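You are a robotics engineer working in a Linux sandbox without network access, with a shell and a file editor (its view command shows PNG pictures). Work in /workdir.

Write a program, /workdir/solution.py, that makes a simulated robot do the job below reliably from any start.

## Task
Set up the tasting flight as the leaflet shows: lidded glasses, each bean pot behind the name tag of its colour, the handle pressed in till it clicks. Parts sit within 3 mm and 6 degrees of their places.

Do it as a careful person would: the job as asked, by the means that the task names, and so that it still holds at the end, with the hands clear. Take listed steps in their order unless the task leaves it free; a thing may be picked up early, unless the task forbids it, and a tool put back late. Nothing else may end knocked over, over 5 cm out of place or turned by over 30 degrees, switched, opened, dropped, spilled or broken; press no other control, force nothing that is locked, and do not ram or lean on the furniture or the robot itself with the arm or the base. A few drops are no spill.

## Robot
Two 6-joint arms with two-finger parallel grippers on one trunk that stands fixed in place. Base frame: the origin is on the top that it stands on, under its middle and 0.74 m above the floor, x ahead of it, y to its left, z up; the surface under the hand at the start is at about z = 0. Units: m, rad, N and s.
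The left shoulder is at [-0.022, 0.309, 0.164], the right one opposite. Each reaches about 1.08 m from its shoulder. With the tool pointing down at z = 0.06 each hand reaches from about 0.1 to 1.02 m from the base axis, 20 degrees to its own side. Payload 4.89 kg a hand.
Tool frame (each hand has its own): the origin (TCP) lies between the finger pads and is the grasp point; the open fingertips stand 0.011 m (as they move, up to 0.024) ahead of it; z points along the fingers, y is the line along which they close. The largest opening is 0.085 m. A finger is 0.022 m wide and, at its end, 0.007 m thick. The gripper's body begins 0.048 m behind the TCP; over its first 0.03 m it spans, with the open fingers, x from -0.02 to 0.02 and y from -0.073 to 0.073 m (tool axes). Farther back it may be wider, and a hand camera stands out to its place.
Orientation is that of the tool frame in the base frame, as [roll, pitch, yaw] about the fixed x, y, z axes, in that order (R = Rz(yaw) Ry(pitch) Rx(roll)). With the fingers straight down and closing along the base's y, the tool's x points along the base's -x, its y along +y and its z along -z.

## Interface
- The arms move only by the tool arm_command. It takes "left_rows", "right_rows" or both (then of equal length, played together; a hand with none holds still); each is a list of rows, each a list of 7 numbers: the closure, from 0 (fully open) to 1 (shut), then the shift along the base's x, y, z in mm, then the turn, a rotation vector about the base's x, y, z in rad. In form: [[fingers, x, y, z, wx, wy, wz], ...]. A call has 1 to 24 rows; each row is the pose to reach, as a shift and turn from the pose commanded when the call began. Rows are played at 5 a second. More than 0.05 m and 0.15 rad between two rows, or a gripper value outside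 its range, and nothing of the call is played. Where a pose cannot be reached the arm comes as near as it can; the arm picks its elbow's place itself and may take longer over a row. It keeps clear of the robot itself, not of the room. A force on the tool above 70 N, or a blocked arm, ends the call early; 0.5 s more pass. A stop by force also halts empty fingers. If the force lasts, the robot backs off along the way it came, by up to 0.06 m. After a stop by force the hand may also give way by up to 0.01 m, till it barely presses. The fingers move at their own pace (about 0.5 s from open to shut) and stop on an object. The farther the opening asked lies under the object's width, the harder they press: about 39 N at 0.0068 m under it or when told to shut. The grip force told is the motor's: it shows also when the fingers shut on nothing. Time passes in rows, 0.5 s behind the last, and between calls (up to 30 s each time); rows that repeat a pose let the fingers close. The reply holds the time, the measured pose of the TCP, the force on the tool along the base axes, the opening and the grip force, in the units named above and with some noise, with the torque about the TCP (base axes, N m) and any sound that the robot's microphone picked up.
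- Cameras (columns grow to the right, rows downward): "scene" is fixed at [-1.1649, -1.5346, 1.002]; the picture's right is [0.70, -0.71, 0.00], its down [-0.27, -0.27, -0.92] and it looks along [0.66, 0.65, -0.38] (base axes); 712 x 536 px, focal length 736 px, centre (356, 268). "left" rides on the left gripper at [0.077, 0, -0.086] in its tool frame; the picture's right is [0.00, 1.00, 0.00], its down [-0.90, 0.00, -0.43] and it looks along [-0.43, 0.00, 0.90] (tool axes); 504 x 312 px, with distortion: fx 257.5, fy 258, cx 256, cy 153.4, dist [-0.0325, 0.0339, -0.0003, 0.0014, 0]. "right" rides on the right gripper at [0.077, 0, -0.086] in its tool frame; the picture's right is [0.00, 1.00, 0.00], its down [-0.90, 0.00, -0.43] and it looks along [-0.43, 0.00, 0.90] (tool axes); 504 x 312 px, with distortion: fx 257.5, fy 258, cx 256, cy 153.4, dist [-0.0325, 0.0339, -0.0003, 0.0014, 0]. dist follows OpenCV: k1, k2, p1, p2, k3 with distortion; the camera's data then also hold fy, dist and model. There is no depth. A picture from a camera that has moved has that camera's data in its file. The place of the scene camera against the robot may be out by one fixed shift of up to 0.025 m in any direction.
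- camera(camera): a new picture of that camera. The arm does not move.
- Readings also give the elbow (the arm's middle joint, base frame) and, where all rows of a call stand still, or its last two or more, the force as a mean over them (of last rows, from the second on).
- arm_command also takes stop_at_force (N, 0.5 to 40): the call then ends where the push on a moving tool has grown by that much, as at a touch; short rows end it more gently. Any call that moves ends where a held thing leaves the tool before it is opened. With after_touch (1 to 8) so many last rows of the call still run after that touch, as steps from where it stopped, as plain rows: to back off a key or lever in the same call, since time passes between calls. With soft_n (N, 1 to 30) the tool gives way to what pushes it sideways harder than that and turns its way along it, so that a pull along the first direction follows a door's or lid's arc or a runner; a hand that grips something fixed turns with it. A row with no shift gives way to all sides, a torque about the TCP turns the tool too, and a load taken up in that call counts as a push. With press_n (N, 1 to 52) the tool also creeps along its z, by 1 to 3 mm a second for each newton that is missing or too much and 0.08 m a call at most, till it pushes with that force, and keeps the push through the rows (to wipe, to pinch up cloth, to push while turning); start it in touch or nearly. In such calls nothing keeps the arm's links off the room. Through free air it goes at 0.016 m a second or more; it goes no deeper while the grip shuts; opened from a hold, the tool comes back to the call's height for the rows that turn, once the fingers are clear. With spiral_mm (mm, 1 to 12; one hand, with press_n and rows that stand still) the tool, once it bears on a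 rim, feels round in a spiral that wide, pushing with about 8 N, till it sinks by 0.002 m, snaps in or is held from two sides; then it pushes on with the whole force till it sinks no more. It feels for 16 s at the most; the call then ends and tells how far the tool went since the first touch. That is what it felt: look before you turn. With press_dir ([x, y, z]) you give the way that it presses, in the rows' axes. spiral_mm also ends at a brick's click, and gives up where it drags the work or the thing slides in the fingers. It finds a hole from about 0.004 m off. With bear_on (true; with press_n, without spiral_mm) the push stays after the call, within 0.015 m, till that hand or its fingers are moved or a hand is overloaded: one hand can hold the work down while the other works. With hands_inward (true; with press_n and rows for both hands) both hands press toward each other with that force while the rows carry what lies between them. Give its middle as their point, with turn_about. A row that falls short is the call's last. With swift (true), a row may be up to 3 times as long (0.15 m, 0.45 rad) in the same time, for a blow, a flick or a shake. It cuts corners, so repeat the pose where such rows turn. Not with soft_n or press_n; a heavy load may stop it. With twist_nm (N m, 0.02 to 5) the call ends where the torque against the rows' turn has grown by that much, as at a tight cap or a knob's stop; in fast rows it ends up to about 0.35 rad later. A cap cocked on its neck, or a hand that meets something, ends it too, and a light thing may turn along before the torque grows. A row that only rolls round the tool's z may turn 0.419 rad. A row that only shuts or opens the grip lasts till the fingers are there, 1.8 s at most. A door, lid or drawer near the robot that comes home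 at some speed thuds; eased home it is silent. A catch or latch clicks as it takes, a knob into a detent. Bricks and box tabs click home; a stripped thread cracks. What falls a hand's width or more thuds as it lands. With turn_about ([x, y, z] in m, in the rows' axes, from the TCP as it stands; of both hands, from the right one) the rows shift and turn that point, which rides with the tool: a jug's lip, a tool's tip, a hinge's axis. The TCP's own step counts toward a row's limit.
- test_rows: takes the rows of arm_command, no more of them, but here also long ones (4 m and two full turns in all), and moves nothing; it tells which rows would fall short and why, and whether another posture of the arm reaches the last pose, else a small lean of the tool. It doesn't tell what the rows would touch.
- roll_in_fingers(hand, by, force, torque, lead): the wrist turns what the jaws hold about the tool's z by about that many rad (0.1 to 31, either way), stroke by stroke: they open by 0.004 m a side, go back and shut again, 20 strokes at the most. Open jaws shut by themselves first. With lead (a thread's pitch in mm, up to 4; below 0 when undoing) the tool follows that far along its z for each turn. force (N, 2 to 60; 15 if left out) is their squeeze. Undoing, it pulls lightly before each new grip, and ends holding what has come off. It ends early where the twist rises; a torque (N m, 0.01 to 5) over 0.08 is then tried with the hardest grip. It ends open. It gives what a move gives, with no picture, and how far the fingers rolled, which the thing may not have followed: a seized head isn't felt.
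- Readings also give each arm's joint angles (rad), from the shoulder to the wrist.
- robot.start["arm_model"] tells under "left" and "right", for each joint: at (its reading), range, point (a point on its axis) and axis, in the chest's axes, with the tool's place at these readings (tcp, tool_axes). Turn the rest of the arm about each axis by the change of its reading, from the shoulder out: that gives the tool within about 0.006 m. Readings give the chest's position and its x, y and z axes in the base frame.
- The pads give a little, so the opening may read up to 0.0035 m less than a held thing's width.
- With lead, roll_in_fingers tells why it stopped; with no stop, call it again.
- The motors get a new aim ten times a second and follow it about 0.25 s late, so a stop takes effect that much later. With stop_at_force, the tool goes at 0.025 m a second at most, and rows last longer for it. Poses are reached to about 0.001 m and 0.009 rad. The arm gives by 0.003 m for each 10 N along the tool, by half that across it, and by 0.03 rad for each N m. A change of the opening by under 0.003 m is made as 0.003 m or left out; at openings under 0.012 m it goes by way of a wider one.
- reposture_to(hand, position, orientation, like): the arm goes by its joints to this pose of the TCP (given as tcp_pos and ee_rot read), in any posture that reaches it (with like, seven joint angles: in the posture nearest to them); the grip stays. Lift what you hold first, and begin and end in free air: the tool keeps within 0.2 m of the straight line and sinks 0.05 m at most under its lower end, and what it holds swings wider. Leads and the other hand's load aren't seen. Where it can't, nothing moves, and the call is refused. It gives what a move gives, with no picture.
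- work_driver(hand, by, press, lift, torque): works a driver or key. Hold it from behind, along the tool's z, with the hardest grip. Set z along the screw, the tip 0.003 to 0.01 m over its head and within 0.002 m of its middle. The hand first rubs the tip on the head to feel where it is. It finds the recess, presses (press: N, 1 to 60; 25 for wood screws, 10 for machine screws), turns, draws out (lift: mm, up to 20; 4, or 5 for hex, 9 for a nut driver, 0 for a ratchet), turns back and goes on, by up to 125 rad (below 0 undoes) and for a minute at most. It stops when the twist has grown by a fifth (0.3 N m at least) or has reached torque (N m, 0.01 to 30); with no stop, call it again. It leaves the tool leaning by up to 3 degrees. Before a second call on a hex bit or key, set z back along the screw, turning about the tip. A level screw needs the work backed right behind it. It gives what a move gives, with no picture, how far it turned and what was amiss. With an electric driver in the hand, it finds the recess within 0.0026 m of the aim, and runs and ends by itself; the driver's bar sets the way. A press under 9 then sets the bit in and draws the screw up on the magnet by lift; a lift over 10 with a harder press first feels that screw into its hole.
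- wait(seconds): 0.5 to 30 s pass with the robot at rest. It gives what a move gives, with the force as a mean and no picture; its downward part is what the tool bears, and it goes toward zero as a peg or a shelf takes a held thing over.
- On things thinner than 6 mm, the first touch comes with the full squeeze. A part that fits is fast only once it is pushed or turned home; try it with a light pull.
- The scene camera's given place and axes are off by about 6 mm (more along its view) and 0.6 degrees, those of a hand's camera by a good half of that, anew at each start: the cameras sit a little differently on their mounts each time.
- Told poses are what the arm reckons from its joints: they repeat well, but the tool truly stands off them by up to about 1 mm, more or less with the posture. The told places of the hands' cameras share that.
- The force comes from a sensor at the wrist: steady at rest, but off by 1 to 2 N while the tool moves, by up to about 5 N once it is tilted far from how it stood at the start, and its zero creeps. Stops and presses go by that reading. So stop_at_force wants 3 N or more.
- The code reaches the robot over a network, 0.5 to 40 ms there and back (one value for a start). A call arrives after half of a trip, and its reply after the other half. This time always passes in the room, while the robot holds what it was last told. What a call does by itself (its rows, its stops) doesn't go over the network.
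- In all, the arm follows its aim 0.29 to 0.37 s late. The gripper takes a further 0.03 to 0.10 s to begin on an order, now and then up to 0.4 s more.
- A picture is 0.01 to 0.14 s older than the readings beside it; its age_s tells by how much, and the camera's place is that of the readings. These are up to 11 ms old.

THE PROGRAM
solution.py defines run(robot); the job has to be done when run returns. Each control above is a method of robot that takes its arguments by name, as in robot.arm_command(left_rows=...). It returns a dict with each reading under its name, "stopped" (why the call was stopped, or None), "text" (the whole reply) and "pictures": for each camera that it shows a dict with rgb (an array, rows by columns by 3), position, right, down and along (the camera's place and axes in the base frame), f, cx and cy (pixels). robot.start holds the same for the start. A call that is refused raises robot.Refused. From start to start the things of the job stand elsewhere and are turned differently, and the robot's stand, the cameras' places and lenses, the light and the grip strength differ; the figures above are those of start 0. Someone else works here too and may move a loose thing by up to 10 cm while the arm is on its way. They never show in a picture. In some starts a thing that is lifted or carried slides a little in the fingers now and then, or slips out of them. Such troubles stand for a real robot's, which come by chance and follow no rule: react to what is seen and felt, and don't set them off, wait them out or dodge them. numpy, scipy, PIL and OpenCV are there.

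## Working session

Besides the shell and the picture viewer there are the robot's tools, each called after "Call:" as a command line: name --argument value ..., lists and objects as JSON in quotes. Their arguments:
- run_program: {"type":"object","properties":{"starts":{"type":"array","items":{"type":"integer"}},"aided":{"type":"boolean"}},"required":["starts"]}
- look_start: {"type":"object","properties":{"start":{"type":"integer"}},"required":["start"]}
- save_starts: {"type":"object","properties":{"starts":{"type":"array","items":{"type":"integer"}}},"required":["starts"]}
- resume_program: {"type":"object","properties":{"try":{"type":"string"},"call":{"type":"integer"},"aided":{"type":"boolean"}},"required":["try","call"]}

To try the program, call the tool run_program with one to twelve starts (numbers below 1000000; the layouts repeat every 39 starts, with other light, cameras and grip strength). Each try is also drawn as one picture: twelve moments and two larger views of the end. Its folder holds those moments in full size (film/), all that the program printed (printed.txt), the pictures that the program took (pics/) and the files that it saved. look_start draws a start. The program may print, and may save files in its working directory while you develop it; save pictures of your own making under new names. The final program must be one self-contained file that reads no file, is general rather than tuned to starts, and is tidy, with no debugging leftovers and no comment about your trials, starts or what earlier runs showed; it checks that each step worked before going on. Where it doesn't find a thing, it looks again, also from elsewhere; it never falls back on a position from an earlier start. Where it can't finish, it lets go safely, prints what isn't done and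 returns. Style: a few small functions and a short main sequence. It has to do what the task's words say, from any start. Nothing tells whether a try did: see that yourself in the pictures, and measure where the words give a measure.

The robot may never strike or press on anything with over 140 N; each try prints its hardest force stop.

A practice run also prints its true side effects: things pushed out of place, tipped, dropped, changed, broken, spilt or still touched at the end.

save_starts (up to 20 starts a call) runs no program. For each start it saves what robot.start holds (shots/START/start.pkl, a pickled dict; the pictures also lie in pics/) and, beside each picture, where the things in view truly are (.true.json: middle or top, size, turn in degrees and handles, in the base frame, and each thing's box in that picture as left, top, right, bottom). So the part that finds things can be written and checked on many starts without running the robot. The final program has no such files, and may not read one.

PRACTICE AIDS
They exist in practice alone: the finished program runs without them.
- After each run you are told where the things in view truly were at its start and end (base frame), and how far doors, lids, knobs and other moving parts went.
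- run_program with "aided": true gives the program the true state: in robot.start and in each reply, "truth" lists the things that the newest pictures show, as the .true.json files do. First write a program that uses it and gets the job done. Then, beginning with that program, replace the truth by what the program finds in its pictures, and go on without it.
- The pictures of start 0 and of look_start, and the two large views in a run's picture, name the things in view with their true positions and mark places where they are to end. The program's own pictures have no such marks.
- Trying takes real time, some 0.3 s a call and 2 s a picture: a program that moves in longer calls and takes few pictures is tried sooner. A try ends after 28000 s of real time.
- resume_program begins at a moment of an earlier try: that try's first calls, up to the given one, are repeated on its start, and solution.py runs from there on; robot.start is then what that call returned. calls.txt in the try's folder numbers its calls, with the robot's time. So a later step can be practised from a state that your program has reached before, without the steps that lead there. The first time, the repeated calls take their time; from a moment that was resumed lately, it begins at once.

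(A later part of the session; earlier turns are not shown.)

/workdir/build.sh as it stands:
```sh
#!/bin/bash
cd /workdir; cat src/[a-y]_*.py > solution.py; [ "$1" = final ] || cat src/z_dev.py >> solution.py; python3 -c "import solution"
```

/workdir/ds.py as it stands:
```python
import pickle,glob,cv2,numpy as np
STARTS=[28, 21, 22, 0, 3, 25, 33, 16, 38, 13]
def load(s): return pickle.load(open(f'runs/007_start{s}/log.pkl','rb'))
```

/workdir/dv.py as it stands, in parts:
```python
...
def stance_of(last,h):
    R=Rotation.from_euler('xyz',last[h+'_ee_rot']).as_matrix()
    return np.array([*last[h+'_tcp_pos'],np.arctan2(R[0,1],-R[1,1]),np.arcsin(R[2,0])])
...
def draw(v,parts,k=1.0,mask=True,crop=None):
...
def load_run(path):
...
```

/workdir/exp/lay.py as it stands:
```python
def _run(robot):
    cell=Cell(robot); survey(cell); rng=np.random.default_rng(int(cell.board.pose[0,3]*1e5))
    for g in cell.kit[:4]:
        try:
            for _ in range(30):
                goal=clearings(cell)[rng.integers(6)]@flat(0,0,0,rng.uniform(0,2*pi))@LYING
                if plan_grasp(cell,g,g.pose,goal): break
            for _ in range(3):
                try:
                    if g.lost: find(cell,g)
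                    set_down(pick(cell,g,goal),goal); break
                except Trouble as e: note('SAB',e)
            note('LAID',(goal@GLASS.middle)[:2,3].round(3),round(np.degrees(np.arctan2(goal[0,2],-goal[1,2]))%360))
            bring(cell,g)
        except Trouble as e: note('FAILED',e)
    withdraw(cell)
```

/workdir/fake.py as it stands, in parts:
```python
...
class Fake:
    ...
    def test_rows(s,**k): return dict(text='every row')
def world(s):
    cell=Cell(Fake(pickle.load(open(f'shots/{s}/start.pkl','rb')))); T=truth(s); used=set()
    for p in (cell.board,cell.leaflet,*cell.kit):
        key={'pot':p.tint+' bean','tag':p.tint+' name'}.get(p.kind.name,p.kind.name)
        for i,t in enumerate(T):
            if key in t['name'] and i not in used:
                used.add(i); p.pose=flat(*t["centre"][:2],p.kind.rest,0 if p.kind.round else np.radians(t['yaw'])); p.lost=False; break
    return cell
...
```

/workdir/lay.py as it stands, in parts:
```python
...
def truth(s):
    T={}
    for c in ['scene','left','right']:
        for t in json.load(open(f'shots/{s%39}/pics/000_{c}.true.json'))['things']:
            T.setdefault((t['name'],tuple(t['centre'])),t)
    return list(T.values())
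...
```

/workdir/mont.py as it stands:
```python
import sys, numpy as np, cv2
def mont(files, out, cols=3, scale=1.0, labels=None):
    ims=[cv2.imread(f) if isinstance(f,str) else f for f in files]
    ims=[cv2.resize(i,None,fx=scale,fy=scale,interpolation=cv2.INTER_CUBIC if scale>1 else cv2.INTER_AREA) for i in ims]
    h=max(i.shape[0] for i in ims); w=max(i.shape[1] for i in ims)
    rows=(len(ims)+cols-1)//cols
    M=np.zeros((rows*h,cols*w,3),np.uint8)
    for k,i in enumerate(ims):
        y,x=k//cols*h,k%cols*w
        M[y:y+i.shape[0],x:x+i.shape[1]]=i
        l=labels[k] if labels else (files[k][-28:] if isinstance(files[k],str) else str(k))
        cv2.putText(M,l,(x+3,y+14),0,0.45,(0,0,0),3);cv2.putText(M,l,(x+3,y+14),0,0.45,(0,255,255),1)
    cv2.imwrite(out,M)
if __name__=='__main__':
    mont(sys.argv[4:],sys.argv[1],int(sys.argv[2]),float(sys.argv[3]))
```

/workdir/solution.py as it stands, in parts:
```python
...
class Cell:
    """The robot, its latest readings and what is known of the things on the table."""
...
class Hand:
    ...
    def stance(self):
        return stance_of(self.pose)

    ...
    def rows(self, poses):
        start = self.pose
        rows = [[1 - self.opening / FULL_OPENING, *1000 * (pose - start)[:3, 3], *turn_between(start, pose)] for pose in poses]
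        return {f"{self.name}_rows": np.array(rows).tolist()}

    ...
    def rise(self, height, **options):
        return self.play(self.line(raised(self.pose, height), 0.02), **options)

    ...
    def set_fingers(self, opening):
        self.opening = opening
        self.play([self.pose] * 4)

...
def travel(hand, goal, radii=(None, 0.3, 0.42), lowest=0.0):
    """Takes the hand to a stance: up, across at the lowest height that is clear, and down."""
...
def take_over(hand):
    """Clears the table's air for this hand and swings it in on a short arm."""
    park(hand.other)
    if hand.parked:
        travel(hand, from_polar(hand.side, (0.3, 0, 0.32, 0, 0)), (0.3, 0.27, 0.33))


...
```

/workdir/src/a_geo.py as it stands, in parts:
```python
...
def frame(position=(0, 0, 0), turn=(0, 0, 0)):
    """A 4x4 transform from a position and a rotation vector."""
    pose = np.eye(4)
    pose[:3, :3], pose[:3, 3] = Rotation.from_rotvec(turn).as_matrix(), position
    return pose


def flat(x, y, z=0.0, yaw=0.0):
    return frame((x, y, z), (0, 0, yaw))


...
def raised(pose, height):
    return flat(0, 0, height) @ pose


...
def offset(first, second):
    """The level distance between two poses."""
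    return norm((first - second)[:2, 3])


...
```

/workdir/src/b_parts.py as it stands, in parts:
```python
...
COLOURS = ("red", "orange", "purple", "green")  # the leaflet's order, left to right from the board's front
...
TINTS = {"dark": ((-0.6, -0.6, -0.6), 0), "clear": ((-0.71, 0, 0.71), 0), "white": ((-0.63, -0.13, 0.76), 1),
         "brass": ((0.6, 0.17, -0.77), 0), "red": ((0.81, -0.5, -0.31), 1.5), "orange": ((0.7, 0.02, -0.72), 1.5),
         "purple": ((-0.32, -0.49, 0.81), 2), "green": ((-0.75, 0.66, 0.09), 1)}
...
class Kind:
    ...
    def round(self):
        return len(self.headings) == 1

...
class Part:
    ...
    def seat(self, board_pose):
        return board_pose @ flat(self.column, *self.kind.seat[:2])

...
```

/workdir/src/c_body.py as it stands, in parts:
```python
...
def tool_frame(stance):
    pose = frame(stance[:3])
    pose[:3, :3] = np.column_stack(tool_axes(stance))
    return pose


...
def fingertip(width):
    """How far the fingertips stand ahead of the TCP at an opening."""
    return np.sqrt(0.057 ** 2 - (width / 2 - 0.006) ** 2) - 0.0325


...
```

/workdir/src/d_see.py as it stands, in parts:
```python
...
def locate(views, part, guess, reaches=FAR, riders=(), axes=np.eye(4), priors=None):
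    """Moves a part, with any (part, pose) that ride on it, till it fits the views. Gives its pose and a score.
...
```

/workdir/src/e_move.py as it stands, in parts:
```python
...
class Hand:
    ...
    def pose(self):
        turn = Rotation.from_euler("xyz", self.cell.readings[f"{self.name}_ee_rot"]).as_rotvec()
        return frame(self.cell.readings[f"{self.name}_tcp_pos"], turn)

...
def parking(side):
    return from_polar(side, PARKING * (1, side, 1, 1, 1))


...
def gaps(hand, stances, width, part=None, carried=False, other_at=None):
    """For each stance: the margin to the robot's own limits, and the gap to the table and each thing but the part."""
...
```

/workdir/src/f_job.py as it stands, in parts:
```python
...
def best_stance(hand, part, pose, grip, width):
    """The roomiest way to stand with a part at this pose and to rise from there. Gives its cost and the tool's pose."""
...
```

Call:
run_program --starts '[31,32,34,35,36,37,52,66]'

```text
start 31: the program ran to its end; ended at 924 s after 619 calls; force stops 0; side effects: none; picture: runs/018_start31/film.png
truly, at the start (base frame, m): flight board middle [0.241, 0.011, 0.011], turned -91.0 degrees; tasting glass middle [0.208, 0.244, 0.03], turned -71.0 degrees; aroma lid middle [0.42, 0.282, 0.014], turned -92.0 degrees; red bean pot middle [0.355, -0.201, 0.016], turned -89.0 degrees; red name tag middle [0.444, -0.309, 0.023], turned -86.0 degrees; aroma lid middle [0.428, 0.401, 0.014], turned -97.0 degrees; orange bean pot middle [0.279, -0.269, 0.016], turned -57.0 degrees; orange name tag middle [0.5, -0.306, 0.023], turned -86.0 degrees; tasting glass middle [0.388, 0.201, 0.03], turned -84.0 degrees; aroma lid middle [0.566, 0.163, 0.014], turned -82.0 degrees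; purple bean pot middle [0.364, -0.322, 0.016], turned 16.0 degrees; purple name tag middle [0.44, -0.245, 0.023], turned -86.0 degrees; tasting glass middle [0.317, 0.373, 0.03], turned -100.0 degrees; aroma lid middle [0.522, 0.383, 0.014], turned 74.0 degrees; green name tag middle [0.495, -0.242, 0.023], turned -86.0 degrees; carry handle middle [0.485, 0.026, 0.085], turned -86.0 degrees
truly, at the end (base frame, m): flight board middle [0.241, 0.008, 0.011], turned -91.0 degrees; tasting glass middle [0.277, 0.043, 0.042], turned -101.0 degrees; aroma lid middle [0.276, -0.026, 0.079], turned -168.0 degrees; red bean pot middle [0.225, 0.114, 0.029], turned -93.0 degrees; red name tag middle [0.189, 0.115, 0.03], turned -91.0 degrees; tasting glass middle [0.276, -0.027, 0.042], turned 53.0 degrees; aroma lid middle [0.277, 0.043, 0.079], turned 156.0 degrees; orange bean pot middle [0.224, 0.043, 0.029], turned 5.0 degrees; orange name tag middle [0.186, 0.045, 0.03], turned -91.0 degrees; tasting glass middle [0.279, 0.113, 0.042], turned -70.0 degrees; aroma lid middle [0.279, 0.113, 0.079], turned -103.0 degrees; purple name tag middle [0.186, -0.025, 0.03], turned -91.0 degrees; tasting glass middle [0.274, -0.097, 0.042], turned 172.0 degrees; aroma lid middle [0.275, -0.097, 0.079], turned -32.0 degrees; carry handle middle [0.277, 0.008, 0.087], turned 89.0 degrees
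[74 p14] NOT FOUND green pot
[200 p33] TROUBLE glass the glass slipped out of the fingers
[225 p39] STAND [0.26  0.31  0.024] False
[294 p45] STAND [ 0.39 -0.1   0.  ] True
[899 p141] PRESSED snap [ 0.7275  0.7918 -1.8833] [-8.5, -9.2, 51.1]
The tasting flight is set up.
left 0 real 1748 cpu 56 sim 924.2

start 32: the program ran to its end; ended at 784 s after 529 calls; force stops 0; side effects: none; picture: runs/018_start32/film.png
truly, at the start (base frame, m): flight board middle [0.291, -0.012, 0.011], turned 103.0 degrees; tasting glass middle [0.117, 0.198, 0.03], turned -69.0 degrees; aroma lid middle [0.355, 0.244, 0.014], turned -70.0 degrees; red bean pot middle [0.349, -0.267, 0.016], turned -78.0 degrees; red name tag middle [0.446, -0.298, 0.023], turned -78.0 degrees; tasting glass middle [0.164, 0.323, 0.03], turned -64.0 degrees; aroma lid middle [0.326, 0.371, 0.014], turned 98.0 degrees; orange name tag middle [0.5, -0.287, 0.023], turned -78.0 degrees; tasting glass middle [0.279, 0.232, 0.03], turned -67.0 degrees; aroma lid middle [0.424, 0.297, 0.014], turned -78.0 degrees; purple bean pot middle [0.356, -0.32, 0.016], turned -9.0 degrees; purple name tag middle [0.433, -0.235, 0.023], turned -78.0 degrees; tasting glass middle [0.236, 0.368, 0.03], turned -76.0 degrees; aroma lid middle [0.417, 0.366, 0.014], turned -76.0 degrees; green name tag middle [0.487, -0.224, 0.023], turned -78.0 degrees; carry handle middle [0.44, 0.04, 0.085], turned -78.0 degrees
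truly, at the end (base frame, m): flight board middle [0.29, -0.011, 0.011], turned 103.0 degrees; tasting glass middle [0.247, 0.014, 0.042], turned -56.0 degrees; aroma lid middle [0.247, 0.015, 0.079], turned -87.0 degrees; tasting glass middle [0.263, -0.054, 0.042], turned -95.0 degrees; aroma lid middle [0.231, 0.082, 0.079], turned 6.0 degrees; orange bean pot middle [0.315, -0.041, 0.029], turned 2.0 degrees; orange name tag middle [0.351, -0.033, 0.03], turned 103.0 degrees; tasting glass middle [0.231, 0.082, 0.042], turned -24.0 degrees; aroma lid middle [0.279, -0.122, 0.079], turned -66.0 degrees; purple bean pot middle [0.299, 0.027, 0.029], turned 21.0 degrees; purple name tag middle [0.334, 0.035, 0.03], turned 103.0 degrees; aroma lid middle [0.263, -0.054, 0.079], turned -168.0 degrees; green bean pot middle [0.283, 0.095, 0.029], turned -53.0 degrees; carry handle middle [0.255, -0.019, 0.087], turned -77.0 degrees
[760 p119] PRESSED snap [-0.1966  0.0111 -0.9833] [-8.8, -9.5, 52.0]
The tasting flight is set up.
left 0 real 1418 cpu 42 sim 784.1

start 34: the program ran to its end; ended at 798 s after 565 calls; force stops 0; side effects: none; picture: runs/018_start34/film.png
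truly, at the start (base frame, m): flight board middle [0.233, -0.069, 0.011], turned -98.0 degrees; tasting glass middle [0.078, 0.169, 0.03], turned -78.0 degrees; aroma lid middle [0.303, 0.213, 0.014], turned 175.0 degrees; red bean pot middle [0.321, -0.287, 0.016], turned -77.0 degrees; red name tag middle [0.429, -0.349, 0.023], turned -75.0 degrees; tasting glass middle [0.021, 0.236, 0.03], turned -62.0 degrees; aroma lid middle [0.253, 0.285, 0.014], turned -54.0 degrees; orange name tag middle [0.483, -0.334, 0.023], turned -75.0 degrees; tasting glass middle [0.166, 0.174, 0.03], turned -71.0 degrees; aroma lid middle [0.38, 0.257, 0.014], turned -85.0 degrees; purple bean pot middle [0.364, -0.392, 0.016], turned 74.0 degrees; purple name tag middle [0.413, -0.287, 0.023], turned -75.0 degrees; tasting glass middle [0.12, 0.258, 0.03], turned -52.0 degrees; aroma lid middle [0.347, 0.347, 0.014], turned 68.0 degrees; green bean pot middle [0.193, -0.385, 0.016], turned 87.0 degrees; green name tag middle [0.467, -0.273, 0.023], turned -75.0 degrees
truly, at the end (base frame, m): flight board middle [0.233, -0.069, 0.011], turned -98.0 degrees; tasting glass middle [0.263, -0.109, 0.042], turned -40.0 degrees; aroma lid middle [0.273, -0.04, 0.079], turned -163.0 degrees; red bean pot middle [0.231, 0.038, 0.029], turned 78.0 degrees; red name tag middle [0.429, -0.349, 0.023], turned -75.0 degrees; tasting glass middle [0.284, 0.03, 0.042], turned -146.0 degrees; aroma lid middle [0.284, 0.029, 0.079], turned -92.0 degrees; orange bean pot middle [0.22, -0.032, 0.029], turned 84.0 degrees; orange name tag middle [0.483, -0.334, 0.023], turned -75.0 degrees; tasting glass middle [0.252, -0.179, 0.042], turned -79.0 degrees; aroma lid middle [0.263, -0.109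, 0.079], turned -167.0 degrees; purple bean pot middle [0.21, -0.101, 0.029], turned -114.0 degrees; purple name tag middle [0.413, -0.287, 0.023], turned -75.0 degrees; tasting glass middle [0.273, -0.04, 0.042], turned -60.0 degrees; aroma lid middle [0.253, -0.179, 0.079], turned -31.0 degrees; green bean pot middle [0.193, -0.385, 0.016], turned 87.0 degrees
[74 p14] NOT FOUND glass
[560 p90] TROUBLE green pot the green pot is not where it was
[586 p95] TROUBLE green pot the green pot is not where it was
[611 p100] TROUBLE green pot the green pot is not where it was
[637 p105] TROUBLE green pot the green pot is not where it was
[662 p110] TROUBLE green pot the green pot is not where it was
[688 p115] TROUBLE green pot the green pot is not where it was
[713 p120] TROUBLE green pot the green pot is not where it was
[738 p125] TROUBLE green pot the green pot is not where it was
[764 p130] TROUBLE green pot the green pot is not where it was
[789 p135] TROUBLE green pot the green pot is not where it was
Stopped: the green pot could not be put in place. Not in place: green pot, red tag, orange tag, purple tag, green tag, handle
left 6 real 1268 cpu 50 sim 798.1

start 35: the program ran to its end; ended at 788 s after 520 calls; force stops 0; side effects: none; picture: runs/018_start35/film.png
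truly, at the start (base frame, m): flight board middle [0.262, 0.12, 0.011], turned 128.0 degrees; tasting glass middle [0.222, 0.403, 0.03], turned -95.0 degrees; aroma lid middle [0.393, 0.417, 0.014], turned -78.0 degrees; red bean pot middle [0.363, -0.104, 0.016], turned -120.0 degrees; red name tag middle [0.436, -0.174, 0.023], turned -85.0 degrees; tasting glass middle [0.229, 0.521, 0.03], turned -46.0 degrees; aroma lid middle [0.394, 0.511, 0.014], turned -83.0 degrees; orange bean pot middle [0.278, -0.13, 0.016], turned 16.0 degrees; orange name tag middle [0.492, -0.169, 0.023], turned -85.0 degrees; tasting glass middle [0.294, 0.367, 0.03], turned -86.0 degrees; aroma lid middle [0.505, 0.395, 0.014], turned -90.0 degrees; purple bean pot middle [0.351, -0.17, 0.016], turned 52.0 degrees; purple name tag middle [0.431, -0.11, 0.023], turned -85.0 degrees; tasting glass middle [0.298, 0.441, 0.03], turned -70.0 degrees; aroma lid middle [0.474, 0.51, 0.014], turned -110.0 degrees; green bean pot middle [0.258, -0.226, 0.016], turned 59.0 degrees
truly, at the end (base frame, m): flight board middle [0.305, 0.129, 0.011], turned 112.0 degrees; tasting glass middle [0.31, 0.018, 0.042], turned 31.0 degrees; aroma lid middle [0.285, 0.084, 0.079], turned 170.0 degrees; red bean pot middle [0.36, 0.039, 0.029], turned -65.0 degrees; red name tag middle [0.394, 0.051, 0.03], turned 112.0 degrees; tasting glass middle [0.284, 0.084, 0.042], turned -171.0 degrees; aroma lid middle [0.258, 0.149, 0.079], turned -165.0 degrees; orange bean pot middle [0.334, 0.103, 0.029], turned 82.0 degrees; orange name tag middle [0.367, 0.117, 0.03], turned 112.0 degrees; tasting glass middle [0.258, 0.148, 0.042], turned -94.0 degrees; aroma lid middle [0.311, 0.019, 0.079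], turned -158.0 degrees; purple bean pot middle [0.308, 0.168, 0.029], turned 44.0 degrees; purple name tag middle [0.342, 0.182, 0.03], turned 112.0 degrees; tasting glass middle [0.231, 0.213, 0.042], turned -168.0 degrees; aroma lid middle [0.232, 0.214, 0.079], turned 152.0 degrees; green bean pot middle [0.283, 0.234, 0.029], turned -14.0 degrees
[139 p21] TROUBLE glass the glass is not where it was
[174 p28] SLID glass 6.4
[764 p123] PRESSED snap [ 0.1397 -1.1079 -2.2833] [-9.3, 8.5, 53.1]
The tasting flight is set up.
left 0 real 1671 cpu 45 sim 788.0

start 36: the program ran to its end; ended at 704 s after 500 calls; force stops 0; side effects: none; picture: runs/018_start36/film.png
truly, at the start (base frame, m): flight board middle [0.271, 0.098, 0.011], turned -121.0 degrees; tasting glass middle [0.318, 0.345, 0.03], turned -121.0 degrees; aroma lid middle [0.483, 0.3, 0.014], turned 166.0 degrees; red bean pot middle [0.34, -0.143, 0.016], turned -94.0 degrees; red name tag middle [0.394, -0.265, 0.023], turned -96.0 degrees; tasting glass middle [0.22, 0.398, 0.03], turned -115.0 degrees; aroma lid middle [0.463, 0.445, 0.014], turned -113.0 degrees; orange bean pot middle [0.204, -0.142, 0.016], turned -90.0 degrees; orange name tag middle [0.449, -0.271, 0.023], turned -96.0 degrees; tasting glass middle [0.409, 0.339, 0.03], turned -100.0 degrees; aroma lid middle [0.573, 0.199, 0.014], turned -105.0 degrees; purple bean pot middle [0.261, -0.144, 0.016], turned -5.0 degrees; purple name tag middle [0.401, -0.202, 0.023], turned -96.0 degrees; tasting glass middle [0.368, 0.454, 0.03], turned -79.0 degrees; aroma lid middle [0.565, 0.294, 0.014], turned 149.0 degrees; green bean pot middle [0.24, -0.253, 0.016], turned 73.0 degrees
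truly, at the end (base frame, m): flight board middle [0.271, 0.097, 0.011], turned -121.0 degrees; tasting glass middle [0.32, 0.108, 0.042], turned -108.0 degrees; aroma lid middle [0.284, 0.048, 0.079], turned 165.0 degrees; red bean pot middle [0.31, 0.196, 0.029], turned -111.0 degrees; red name tag middle [0.278, 0.214, 0.03], turned -121.0 degrees; tasting glass middle [0.355, 0.169, 0.042], turned 49.0 degrees; aroma lid middle [0.247, -0.011, 0.079], turned 140.0 degrees; orange bean pot middle [0.274, 0.136, 0.029], turned -119.0 degrees; orange name tag middle [0.243, 0.155, 0.03], turned -121.0 degrees; tasting glass middle [0.284, 0.049, 0.042], turned 154.0 degrees; aroma lid middle [0.355, 0.168, 0.079], turned 149.0 degrees; purple bean pot middle [0.238, 0.076, 0.029], turned 7.0 degrees; purple name tag middle [0.207, 0.095, 0.03], turned -121.0 degrees; tasting glass middle [0.247, -0.011, 0.042], turned 146.0 degrees; aroma lid middle [0.32, 0.108, 0.079], turned -166.0 degrees; green bean pot middle [0.202, 0.016, 0.029], turned 101.0 degrees
[406 p73] SLID orange pot 3.16
[679 p119] PRESSED snap [ 0.9297  0.7055 -2.3833] [-8.5, -10.0, 53.7]
The tasting flight is set up.
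left 0 real 1349 cpu 43 sim 704.4

start 37: the program ran to its end; ended at 800 s after 554 calls; force stops 0; side effects: none; picture: runs/018_start37/film.png
truly, at the start (base frame, m): flight board middle [0.295, -0.059, 0.011], turned 90.0 degrees; tasting glass middle [0.108, 0.121, 0.03], turned -59.0 degrees; aroma lid middle [0.392, 0.197, 0.014], turned -172.0 degrees; red bean pot middle [0.349, -0.307, 0.016], turned -108.0 degrees; red name tag middle [0.421, -0.4, 0.023], turned -87.0 degrees; tasting glass middle [0.179, 0.247, 0.03], turned -55.0 degrees; aroma lid middle [0.385, 0.292, 0.014], turned -84.0 degrees; orange name tag middle [0.477, -0.397, 0.023], turned -87.0 degrees; tasting glass middle [0.315, 0.188, 0.03], turned -91.0 degrees; aroma lid middle [0.488, 0.168, 0.014], turned -82.0 degrees; purple bean pot middle [0.259, -0.346, 0.016], turned 27.0 degrees; purple name tag middle [0.418, -0.336, 0.023], turned -87.0 degrees; tasting glass middle [0.212, 0.166, 0.03], turned -81.0 degrees; aroma lid middle [0.462, 0.286, 0.014], turned -79.0 degrees; green bean pot middle [0.175, -0.363, 0.016], turned -173.0 degrees; green name tag middle [0.473, -0.333, 0.023], turned -87.0 degrees
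truly, at the end (base frame, m): flight board middle [0.295, -0.061, 0.011], turned 90.0 degrees; tasting glass middle [0.259, -0.025, 0.042], turned -104.0 degrees; aroma lid middle [0.259, -0.096, 0.079], turned -141.0 degrees; red bean pot middle [0.314, -0.165, 0.029], turned -123.0 degrees; red name tag middle [0.421, -0.4, 0.023], turned -87.0 degrees; tasting glass middle [0.26, -0.165, 0.042], turned 171.0 degrees; aroma lid middle [0.259, 0.044, 0.079], turned -173.0 degrees; orange bean pot middle [0.313, -0.095, 0.029], turned -92.0 degrees; orange name tag middle [0.477, -0.397, 0.023], turned -87.0 degrees; tasting glass middle [0.259, 0.045, 0.042], turned -59.0 degrees; aroma lid middle [0.26, -0.165, 0.079], turned -141.0 degrees; purple bean pot middle [0.313, -0.026, 0.029], turned 12.0 degrees; purple name tag middle [0.418, -0.336, 0.023], turned -87.0 degrees; tasting glass middle [0.259, -0.096, 0.042], turned -80.0 degrees; aroma lid middle [0.259, -0.026, 0.079], turned -169.0 degrees; green bean pot middle [0.175, -0.363, 0.016], turned -173.0 degrees
[118 p16] TROUBLE glass the glass is not where it was
[562 p87] TROUBLE green pot the green pot is not where it was
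[586 p92] TROUBLE green pot the green pot is not where it was
[611 p97] TROUBLE green pot the green pot is not where it was
[635 p102] TROUBLE green pot the green pot is not where it was
[660 p107] TROUBLE green pot the green pot is not where it was
[684 p112] TROUBLE green pot the green pot is not where it was
[709 p117] TROUBLE green pot the green pot is not where it was
[733 p122] TROUBLE green pot the green pot is not where it was
[758 p127] TROUBLE green pot the green pot is not where it was
[783 p132] TROUBLE green pot the green pot is not where it was
Stopped: the green pot could not be put in place. Not in place: green pot, red tag, orange tag, purple tag, green tag, handle
left 6 real 1263 cpu 49 sim 800.2

start 52: the program ran to its end; ended at 420 s after 300 calls; force stops 0; side effects: none; picture: runs/018_start52/film.png
truly, at the start (base frame, m): flight board middle [0.261, -0.106, 0.011], turned 68.0 degrees; tasting glass middle [0.155, 0.133, 0.03], turned -116.0 degrees; aroma lid middle [0.36, 0.141, 0.014], turned -71.0 degrees; red bean pot middle [0.334, -0.364, 0.016], turned -144.0 degrees; red name tag middle [0.399, -0.434, 0.023], turned -88.0 degrees; tasting glass middle [0.117, 0.239, 0.03], turned -80.0 degrees; aroma lid middle [0.35, 0.263, 0.014], turned -71.0 degrees; orange bean pot middle [0.155, -0.358, 0.016], turned -26.0 degrees; orange name tag middle [0.454, -0.432, 0.023], turned -88.0 degrees; tasting glass middle [0.285, 0.143, 0.03], turned -96.0 degrees; aroma lid middle [0.507, 0.075, 0.014], turned -70.0 degrees; purple bean pot middle [0.325, -0.443, 0.016], turned 108.0 degrees; purple name tag middle [0.396, -0.37, 0.023], turned -88.0 degrees; tasting glass middle [0.238, 0.274, 0.03], turned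 -96.0 degrees; aroma lid middle [0.457, 0.283, 0.014], turned -60.0 degrees; green bean pot middle [0.203, -0.478, 0.016], turned 45.0 degrees
truly, at the end (base frame, m): flight board middle [0.261, -0.106, 0.011], turned 68.0 degrees; tasting glass middle [0.241, -0.06, 0.042], turned -153.0 degrees; aroma lid middle [0.267, 0.005, 0.079], turned -108.0 degrees; red bean pot middle [0.238, -0.209, 0.029], turned -150.0 degrees; red name tag middle [0.399, -0.434, 0.023], turned -88.0 degrees; tasting glass middle [0.214, -0.124, 0.042], turned -102.0 degrees; aroma lid middle [0.215, -0.125, 0.079], turned -63.0 degrees; orange bean pot middle [0.155, -0.358, 0.016], turned -26.0 degrees; orange name tag middle [0.454, -0.432, 0.023], turned -88.0 degrees; tasting glass middle [0.267, 0.005, 0.042], turned -74.0 degrees; aroma lid middle [0.188, -0.19, 0.079], turned -17.0 degrees; purple bean pot middle [0.325, -0.443, 0.016], turned 108.0 degrees; purple name tag middle [0.396, -0.37, 0.023], turned -88.0 degrees; tasting glass middle [0.189, -0.189, 0.042], turned -133.0 degrees; aroma lid middle [0.241, -0.061, 0.079], turned -171.0 degrees; green bean pot middle [0.203, -0.478, 0.016], turned 45.0 degrees
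[398 p68] TROUBLE orange pot there is no room to take the orange pot
[400 p68] TROUBLE orange pot there is no room to take the orange pot
[401 p68] TROUBLE orange pot there is no room to take the orange pot
[403 p68] TROUBLE orange pot there is no room to take the orange pot
[404 p68] TROUBLE orange pot there is no room to take the orange pot
[405 p68] TROUBLE orange pot there is no room to take the orange pot
[407 p68] TROUBLE orange pot there is no room to take the orange pot
[408 p68] TROUBLE orange pot there is no room to take the orange pot
[410 p68] TROUBLE orange pot there is no room to take the orange pot
[411 p68] TROUBLE orange pot there is no room to take the orange pot
Stopped: the orange pot could not be put in place. Not in place: orange pot, purple pot, green pot, red tag, orange tag, purple tag, green tag, handle
left 8 real 717 cpu 36 sim 420.1

start 66: the program ran to its end; ended at 720 s after 504 calls; force stops 0; side effects: none; picture: runs/018_start66/film.png
truly, at the start (base frame, m): flight board middle [0.315, 0.038, 0.011], turned -93.0 degrees; tasting glass middle [0.215, 0.233, 0.03], turned -98.0 degrees; aroma lid middle [0.405, 0.333, 0.014], turned -69.0 degrees; red bean pot middle [0.317, -0.186, 0.016], turned -108.0 degrees; red name tag middle [0.379, -0.263, 0.023], turned -96.0 degrees; tasting glass middle [0.205, 0.427, 0.03], turned -86.0 degrees; aroma lid middle [0.464, 0.418, 0.014], turned -82.0 degrees; orange bean pot middle [0.127, -0.151, 0.016], turned -80.0 degrees; orange name tag middle [0.434, -0.269, 0.023], turned -96.0 degrees; tasting glass middle [0.243, 0.319, 0.03], turned -112.0 degrees; aroma lid middle [0.528, 0.281, 0.014], turned -96.0 degrees; purple bean pot middle [0.269,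 -0.253, 0.016], turned 6.0 degrees; purple name tag middle [0.385, -0.2, 0.023], turned -96.0 degrees; tasting glass middle [0.313, 0.415, 0.03], turned -97.0 degrees; aroma lid middle [0.543, 0.422, 0.014], turned -97.0 degrees; green bean pot middle [0.111, -0.204, 0.016], turned 168.0 degrees
truly, at the end (base frame, m): flight board middle [0.315, 0.038, 0.011], turned -93.0 degrees; tasting glass middle [0.345, -0.069, 0.042], turned -161.0 degrees; aroma lid middle [0.354, 0.07, 0.079], turned -177.0 degrees; red bean pot middle [0.304, 0.143, 0.029], turned -61.0 degrees; red name tag middle [0.267, 0.145, 0.03], turned -93.0 degrees; tasting glass middle [0.354, 0.07, 0.042], turned 174.0 degrees; aroma lid middle [0.35, 0.001, 0.079], turned 169.0 degrees; orange bean pot middle [0.3, 0.073, 0.029], turned 31.0 degrees; orange name tag middle [0.264, 0.076, 0.03], turned -93.0 degrees; tasting glass middle [0.35, 0.001, 0.042], turned -115.0 degrees; aroma lid middle [0.357, 0.14, 0.079], turned -132.0 degrees; purple bean pot middle [0.296, 0.004, 0.029], turned 61.0 degrees; purple name tag middle [0.259, 0.006, 0.03], turned -93.0 degrees; tasting glass middle [0.357, 0.14, 0.042], turned -146.0 degrees; aroma lid middle [0.346, -0.069, 0.079], turned -165.0 degrees; green bean pot middle [0.292, -0.066, 0.029], turned -104.0 degrees
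[142 p23] SLID glass 11.2
[695 p119] PRESSED snap [ 0.3782  0.2897 -2.2833] [-8.0, -7.8, 50.4]
The tasting flight is set up.
left 0 real 1311 cpu 42 sim 719.9
```

```bash
cd /workdir && for s in 34 37; do grep "green pot" runs/018_start$s/notes.txt | head -7 | cut -c1-200; done; grep "search.*pot" runs/018_start52/notes.txt| cut -c1-200; grep "search green pot\|search glass" runs/018_start31/notes.txt runs/018_start34/notes.txt | head -14| cut -c1-200; grep -h "confirm" runs/018_start*/notes.txt | awk '{k=$4; s=$5; if ($5=="pot"||$5=="tag") {k=$4"_"$5; s=$6}; a[k]=a[k]" "s} END {for (k in a) print k, a[k]}' | python3 -c "
import sys,numpy as np
for l in sys.stdin:
    k,*v=l.split(); v=np.sort(np.array(v,float)); print(k,len(v),v[:4],np.median(v))"
```

```text
[74 p14] search green pot 0.702 [ 0.1928 -0.3844  0.016 ] [(0.0), (0.0), (0.0), (0.0), (0.0), (0.7)]
[556 p89] confirm green pot 0.6 [-0.3847 -0.2387] 0 [ 0.1989 -0.381   0.1206  0.5204 -0.458 ]
[560 p90] confirm green pot 0 [0. 0.] 0 [ 0.1979 -0.3814  0.0432  0.5177 -0.447 ]
[560 p90] TROUBLE green pot the green pot is not where it was
[573 p93] search green pot 0.743 [ 0.1925 -0.3843  0.016 ] [(0.0), (0.0), (0.0), (0.0), (0.0), (0.74)]
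[582 p94] confirm green pot 0.611 [ 0.1876 -0.1078] 0 [ 0.1982 -0.3808  0.1212  0.5197 -0.451 ]
[586 p95] confirm green pot 0 [0. 0.] 0 [ 0.1987 -0.3808  0.0431  0.5213 -0.451 ]
[73 p14] search green pot 0.724 [ 0.1741 -0.363   0.016 ] [(0.0), (0.0), (0.0), (0.0), (0.0), (0.72)]
[558 p86] confirm green pot 0.609 [ 1.4014 -0.2416] 0 [ 0.1774 -0.359   0.1203  0.7852 -0.305 ]
[562 p87] confirm green pot 0 [0. 0.] 0 [ 0.1791 -0.3601  0.0431  0.7857 -0.293 ]
[562 p87] TROUBLE green pot the green pot is not where it was
[575 p90] search green pot 0.749 [ 0.1749 -0.3632  0.016 ] [(0.0), (0.0), (0.0), 0.0, (0.03), (0.75)]
[582 p91] confirm green pot 0.607 [ 0.5309 -0.1493] 0 [ 0.1779 -0.3592  0.1206  0.7845 -0.304 ]
[586 p92] confirm green pot 0 [0. 0.] 0 [ 0.179  -0.3597  0.043   0.7845 -0.304 ]
[74 p14] search green pot 0.654 [ 0.2021 -0.4783  0.016 ] [(0.0), (0.0), (0.0), (0.06), (0.08), (0.65)]
[74 p14] search purple pot 0.761 [ 0.3243 -0.4447  0.016 ] [(0.04), (0.12), (0.32), (0.49), (0.51), (0.76)]
[74 p14] search orange pot 0.665 [ 0.1528 -0.3584  0.016 ] [(0.11), (0.12), (0.12), (0.19), (0.19), (0.67)]
[74 p14] search red pot 0.702 [ 0.3332 -0.3661  0.016 ] [(0.0), 0.0, (0.03), (0.03), (0.07), (0.7)]
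runs/018_start31/notes.txt:[74 p14] search green pot 0.476 [ 0.2291 -0.3552  0.016 ] [(0.0), (0.0), (0.0), 0.0, 0.0, (0.48)]
runs/018_start31/notes.txt:[74 p14] search glass 0.905 [0.3164 0.3732 0.03  ] [(0.46), (0.46), (0.73), (0.83), (0.89), (0.9)]
runs/018_start31/notes.txt:[74 p14] search glass 0.888 [0.1231 0.2935 0.03  ] [(0.41), (0.46), (0.46), (0.73), (0.83), (0.89)]
runs/018_start31/notes.txt:[74 p14] search glass 0.83 [0.2072 0.2445 0.03  ] [(0.36), (0.41), (0.46), (0.46), (0.73), (0.83)]
runs/018_start31/notes.txt:[74 p14] search glass 0.729 [0.3877 0.2012 0.03  ] [(0.34), (0.36), (0.41), (0.46), (0.46), (0.73)]
runs/018_start31/notes.txt:[122 p18] search green pot 0.647 [ 0.2293 -0.3555  0.016 ] [(0.0), (0.0), (0.0), (0.0), (0.0), (0.65)]
runs/018_start31/notes.txt:[214 p36] search glass 0.76 [0.061  0.2765 0.024 ] [(0.34), (0.38), (0.46), (0.57), (0.7), (0.76)]
runs/018_start31/notes.txt:[284 p42] search glass 0.701 [0.2655 0.279  0.024 ] [(0.23), (0.34), (0.48), (0.5), (0.53), (0.7)]
runs/018_start31/notes.txt:[347 p48] search glass 0.909 [ 0.3895 -0.0996  0.03  ] [(0.13), (0.19), (0.25), (0.35), (0.35), (0.91)]
runs/018_start34/notes.txt:[74 p14] search green pot 0.702 [ 0.1928 -0.3844  0.016 ] [(0.0), (0.0), (0.0), (0.0), (0.0), (0.7)]
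runs/018_start34/notes.txt:[74 p14] search glass 0.808 [0.1659 0.1747 0.03  ] [(0.23), (0.26), (0.34), (0.74), (0.77), (0.81)]
runs/018_start34/notes.txt:[74 p14] search glass 0.772 [0.0776 0.1692 0.03  ] [(0.23), (0.26), (0.31), (0.34), (0.74), (0.77)]
runs/018_start34/notes.txt:[74 p14] search glass 0.741 [0.1198 0.2582 0.03  ] [(0.06), (0.23), (0.26), (0.31), (0.34), (0.74)]
runs/018_start34/notes.txt:[74 p14] search glass 0.501 [0.0206 0.2368 0.03  ] [(0.34), (0.35), (0.37), (0.41), (0.42), (0.5)]
green_tag 10 [0.511 0.551 0.561 0.587] 0.8500000000000001
purple_pot 14 [0.775 0.822 0.829 0.844] 0.855
orange_tag 10 [0.584 0.631 0.661 0.716] 0.8135
red_tag 10 [0.52  0.617 0.658 0.735] 0.845
lid 64 [0.958 0.962 0.967 0.967] 0.982
purple_tag 10 [0.547 0.549 0.575 0.674] 0.8565
green_pot 50 [0. 0. 0. 0.] 0.608
orange_pot 14 [0.666 0.723 0.727 0.756] 0.778
glass 69 [0.    0.    0.626 0.707] 0.881
red_pot 16 [0.699 0.731 0.738 0.785] 0.8325
handle 10 [0.595 0.619 0.629 0.639] 0.6645
```

```bash
cd /workdir && cat > t41.py <<'E'
from dv import *
ims=[]
for run,i in (('018_start34',89),('018_start37',86)):
    V=load_run('runs/'+run)
    for v in V[i-1:i+1]:
        ims.append(draw(v,[v.P[13]]))
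mont(ims,'v/a.png',2,1.3)
E
python3 t41.py
```

```text
(no output)
```

View /workdir/v/a.png

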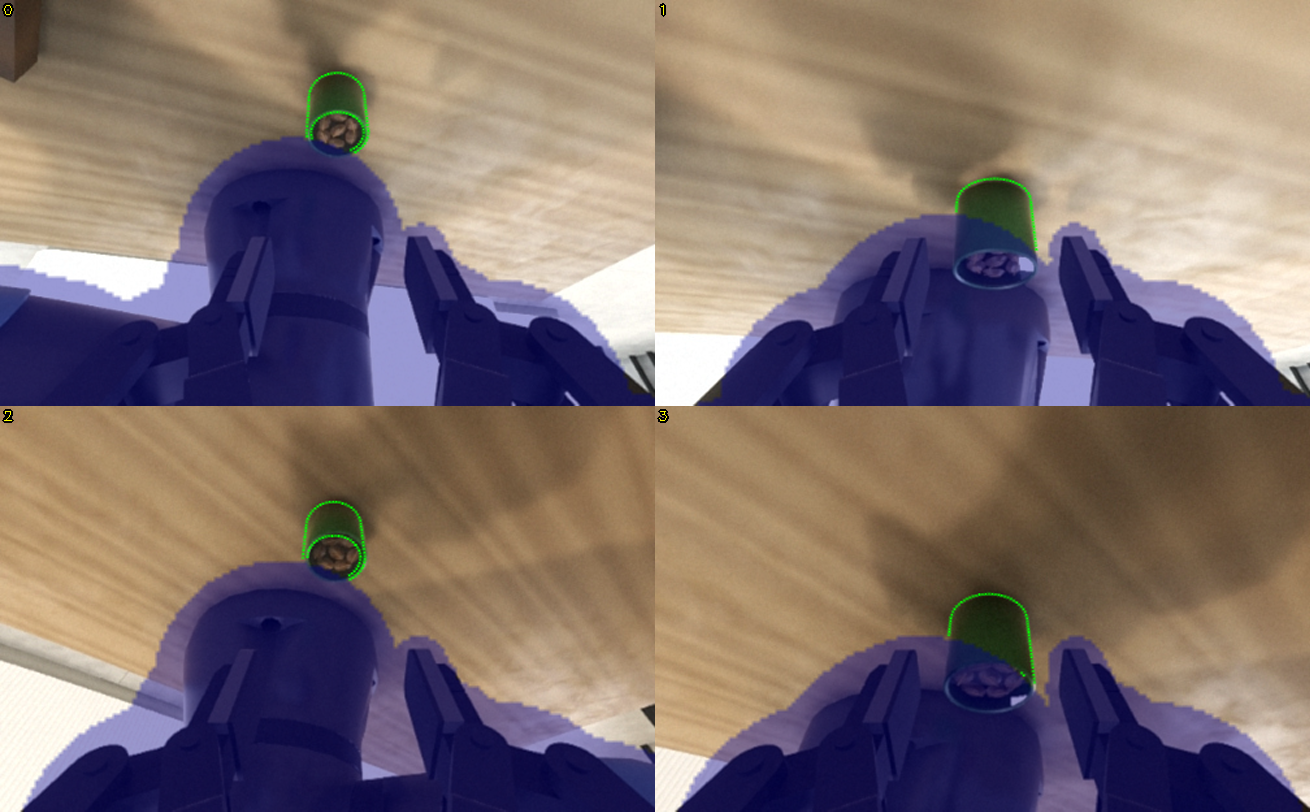

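```bash
cd /workdir && cat > t42.py <<'E'
from dv import *
import dv
S=[]
for run in sorted(glob.glob('runs/018_*')):
    V=load_run(run)
    for i,v in enumerate(V[14:]):
        for k in range(10,18):
            p=v.P[k]
            if p.pose is None or norm(p.pose[:3,3]-v.tool[:3,3])>0.13 or offset(p.pose,v.tool)>0.02: continue
            if sum(1 for s in S if s[0]==run and s[2]==k)<7: S.append((run,v,k))
    for v in V:
        v.l=None
        if not any(v is s[1] for s in S): v.rgb=None
    del V
import dill
E
sed -i '$d' t42.py; cat >> t42.py <<'E'
e1=np.array([2,-1,-1])/6**.5; e2=np.array([0,1,-1])/2**.5
for ci,c in enumerate(COLOURS):
    w,st=TINTS[c]; a0=np.degrees(np.arctan2(w@e2,w@e1)); print(c,'hue',round(a0),st)
    for da,s2 in ((0,st),(-20,st),(20,st),(-40,st),(0,st/2),(-20,st/2),(-40,st/2)) if c=='green' else ((0,st),(-12,st),(12,st),(0,st/2)):
        a=np.radians(a0+da); TINTS[c]=(tuple(np.cos(a)*e1+np.sin(a)*e2),s2); out=[]
        for k in (10+ci,14+ci):
            R=[(lambda p,s:(s,1000*offset(p,v.P[k].pose)))(*locate([v],v.P[k],v.P[k].pose)) for _,v,kk in S if kk==k]; R=np.array(R)
            out.append(f"n{len(R)} score {np.percentile(R[:,0],[0,10,50]).round(2)} off {np.percentile(R[:,1],[50,90,100]).round(1)}")
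        print('  ',da,s2,np.round(TINTS[c][0],2),*out,flush=True)
    TINTS[c]=(w,st)
E
python3 t42.py
```

```text
red hue -8 1.5
   0 1.5 [ 0.81 -0.5  -0.31] n48 score [0.67 0.74 0.82] off [0.5 0.8 2.5] n30 score [0.53 0.73 0.81] off [0.9 1.8 5.5]
   -12 1.5 [ 0.77 -0.62 -0.15] n48 score [0.63 0.72 0.79] off [0.5 0.8 2.6] n30 score [0.34 0.56 0.78] off [0.9 2.1 5.6]
   12 1.5 [ 0.81 -0.35 -0.46] n48 score [0.61 0.68 0.77] off [0.5 0.9 2.4] n30 score [0.53 0.7  0.8 ] off [1.  2.2 5. ]
   0 0.75 [ 0.81 -0.5  -0.31] n48 score [0.71 0.77 0.84] off [0.5 0.8 2.5] n30 score [0.5  0.72 0.81] off [0.8 2.3 5.5]
orange hue 31 1.5
   0 1.5 [ 0.7   0.02 -0.72] n42 score [0.43 0.67 0.76] off [0.4 1.4 2.3] n30 score [0.58 0.7  0.82] off [0.8 1.8 2.5]
   -12 1.5 [ 0.77 -0.15 -0.62] n42 score [0.49 0.73 0.8 ] off [0.5 1.9 2.2] n30 score [0.38 0.48 0.74] off [0.7 1.8 2.5]
   12 1.5 [ 0.59  0.19 -0.78] n42 score [0.4  0.6  0.72] off [0.5 1.5 2.8] n30 score [0.56 0.71 0.82] off [0.9 1.9 2.5]
   0 0.75 [ 0.7   0.02 -0.72] n42 score [0.45 0.72 0.79] off [0.4 1.5 2.4] n30 score [0.58 0.73 0.82] off [0.6 1.7 2.5]
purple hue -113 2
   0 2 [-0.32 -0.49  0.81] n42 score [0.5  0.75 0.84] off [0.5 1.  1.3] n30 score [0.55 0.68 0.82] off [0.6 1.1 2.2]
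   -12 2 [-0.47 -0.34  0.81] n42 score [0.42 0.52 0.62] off [0.5 0.9 1.2] n30 score [0.52 0.56 0.78] off [0.9 1.8 3.2]
   12 2 [-0.16 -0.62  0.77] n42 score [0.52 0.69 0.74] off [0.5 1.  1.6] n30 score [0.54 0.63 0.77] off [0.7 1.3 2. ]
   0 1.0 [-0.32 -0.49  0.81] n42 score [0.51 0.73 0.85] off [0.5 1.  1.3] n30 score [0.55 0.71 0.82] off [0.6 1.1 2.1]
green hue 156 1
   0 1 [-0.75  0.66  0.09] n44 score [0.   0.   0.73] off [0.4 0.9 1.4] n30 score [0.5  0.59 0.79] off [0.8 1.3 2.2]
   -20 1 [-0.59  0.78 -0.19] n44 score [0.   0.33 0.69] off [0.6 1.5 4. ] n30 score [0.43 0.55 0.79] off [0.8 1.3 1.8]
   20 1 [-0.81  0.45  0.36] n44 score [0.   0.   0.57] off [0.6 1.3 1.8] n30 score [0.49 0.53 0.8 ] off [0.9 1.8 2.3]
   -40 1 [-0.36  0.81 -0.45] n44 score [0. 0. 0.] off [0.  2.1 3.3] n30 score [0.   0.   0.41] off [0.4 1.7 3.1]
   0 0.5 [-0.75  0.66  0.09] n44 score [0.   0.29 0.76] off [0.6 1.4 3.9] n30 score [0.51 0.61 0.8 ] off [0.7 1.2 2.2]
   -20 0.5 [-0.59  0.78 -0.19] n44 score [0.33 0.34 0.78] off [0.6 1.9 3.5] n30 score [0.5  0.58 0.8 ] off [0.6 1.2 2.1]
   -40 0.5 [-0.36  0.81 -0.45] n44 score [0.39 0.41 0.71] off [0.7 1.8 2.7] n30 score [0.43 0.55 0.78] off [0.9 1.3 1.9]
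```

```bash
cd /workdir && cat > t43.py <<'E'
from fake import *
print([(t['name'],t['centre']) for t in truth(13) if 'orange bean' in t['name'] or 'board' in t['name']])
cell=world(13)
for p in cell.kit[:9]:
    p.seated,p.pose,p.lost=True,p.seat(cell.board.pose),False
part=cell.kit[9]; hand=cell.hands[1]
w,o,tips=part.kind.grip
for xy in ((0.155,-0.358),(0.1528,-0.3584),(0.15,-0.36)):
  part.pose=flat(*xy)
  for tilt in (-1.05,-.9,-.75,.6,.75,.9,1.05):
    grip=inv(tool_frame([0,0,tips + 0.008 * np.cos(tilt) + 0.011 * abs(np.sin(tilt)),0,tilt])@frame((0,0,0.008-fingertip(w))))
    tools=[part.pose@flat(0,0,0,t)@inv(grip) for t in np.arange(0,2*pi,pi/24)]
    st=np.array([stance_of(raised(t,h)) for t in tools for h in (0,.025,.05,.075,.1)])
    m,r=gaps(hand,st,o,part,other_at=parking(1)); m=m.reshape(len(tools),-1).min(1); r=r.reshape(len(tools),-1).min(1)
    i=np.argmax(np.minimum(m,r-0.002))
    print(xy,tilt,'best margin %.1f room %.1f yaw %.2f'%(m[i]*1e3,r[i]*1e3,st[5*i][3]),'n',((m>0)&(r>.002)).sum(),'seat cost %.2f'%best_stance(hand,part,part.seat(cell.board.pose),grip,w+.012)[0])
E
python3 t43.py
```

```text
[('flight board', [0.261, -0.106, 0.011]), ('orange bean pot', [0.155, -0.358, 0.016])]
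(0.155, -0.358) -1.05 best margin -4.6 room -9.1 yaw 0.26 n 0 seat cost inf
(0.155, -0.358) -0.9 best margin -1.3 room 3.0 yaw 0.39 n 0 seat cost 2.18
(0.155, -0.358) -0.75 best margin 2.1 room 10.6 yaw 0.52 n 2 seat cost 1.47
(0.155, -0.358) 0.6 best margin -16.4 room 18.3 yaw -1.96 n 0 seat cost 1.09
(0.155, -0.358) 0.75 best margin 2.1 room 18.2 yaw -2.62 n 2 seat cost 1.43
(0.155, -0.358) 0.9 best margin 2.7 room 17.9 yaw -2.62 n 2 seat cost 2.14
(0.155, -0.358) 1.05 best margin 3.3 room 16.6 yaw -2.62 n 2 seat cost inf
(0.1528, -0.3584) -1.05 best margin -6.8 room -9.1 yaw 0.26 n 0 seat cost inf
(0.1528, -0.3584) -0.9 best margin -3.5 room 1.1 yaw 0.39 n 0 seat cost 2.18
(0.1528, -0.3584) -0.75 best margin -0.1 room 10.6 yaw 0.52 n 0 seat cost 1.47
(0.1528, -0.3584) 0.6 best margin -18.5 room 18.3 yaw -1.96 n 0 seat cost 1.09
(0.1528, -0.3584) 0.75 best margin -0.1 room 18.2 yaw -2.62 n 0 seat cost 1.43
(0.1528, -0.3584) 0.9 best margin 0.5 room 17.9 yaw -2.62 n 2 seat cost 2.14
(0.1528, -0.3584) 1.05 best margin 1.1 room 17.4 yaw -2.62 n 2 seat cost inf
(0.15, -0.36) -1.05 best margin -9.9 room -9.1 yaw 0.26 n 0 seat cost inf
(0.15, -0.36) -0.9 best margin -6.6 room -0.9 yaw 0.39 n 0 seat cost 2.18
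(0.15, -0.36) -0.75 best margin -3.3 room 10.6 yaw 0.52 n 0 seat cost 1.47
(0.15, -0.36) 0.6 best margin -21.7 room 18.3 yaw -1.96 n 0 seat cost 1.09
(0.15, -0.36) 0.75 best margin -3.3 room 18.2 yaw -2.62 n 0 seat cost 1.43
(0.15, -0.36) 0.9 best margin -2.7 room 17.9 yaw -2.62 n 0 seat cost 2.14
(0.15, -0.36) 1.05 best margin -2.1 room 17.4 yaw -2.62 n 0 seat cost inf
```

```bash
cd /workdir && cat > exp/near.py <<'E'

def _run(robot):
    cell = Cell(robot); left, hand = cell.hands
    for h in cell.hands: h.rise(max(0, 0.32 - h.stance[2]))
    take_over(hand); part = cell.kit[9]; w, o, tips = part.kind.grip; hand.set_fingers(o)
    u = np.array([0.06 - 0.155, -0.42 + 0.358]); u /= norm(u)
    for tilt, yaws in ((-0.75, (0.26, 0.52, 0.78)), (-0.6, (0.26, 0.52, 0.78)), (0.6, (-2.62, -2.36, -1.96)), (0.75, (-2.88, -2.62, -2.36)), (0.9, (-2.88, -2.62, -2.36))):
        z = tips + 0.008 * np.cos(tilt) + 0.011 * abs(np.sin(tilt))
        def tool(d, yaw): return tool_frame([*(np.array([0.155, -0.358]) + d * u), z, yaw, tilt]) @ frame((0, 0, 0.008 - fingertip(w)))
        try: travel(hand, stance_of(raised(tool(-0.04, yaws[1]), 0.2)))
        except Trouble as e: print(tilt, e); continue
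        for yaw in yaws:
            out = []
            for d in np.arange(-0.012, 0.03, 0.004):
                poses = [raised(tool(d, yaw), h) for h in (0.16, 0.12, 0.08, 0.06, 0.04, 0.02, 0)]
                t = robot.test_rows(**hand.rows(poses))["text"]
                m = gaps(hand, np.array([stance_of(p) for p in poses]), o, part)[0].min()
                out.append(f"{m*1000:.0f}{'x' if 'fall short' in t else '.'}")
            print(tilt, yaw, *out)
    print(t[:400])
E
./build.sh; cat exp/near.py >> solution.py
```

```text
(no output)
```

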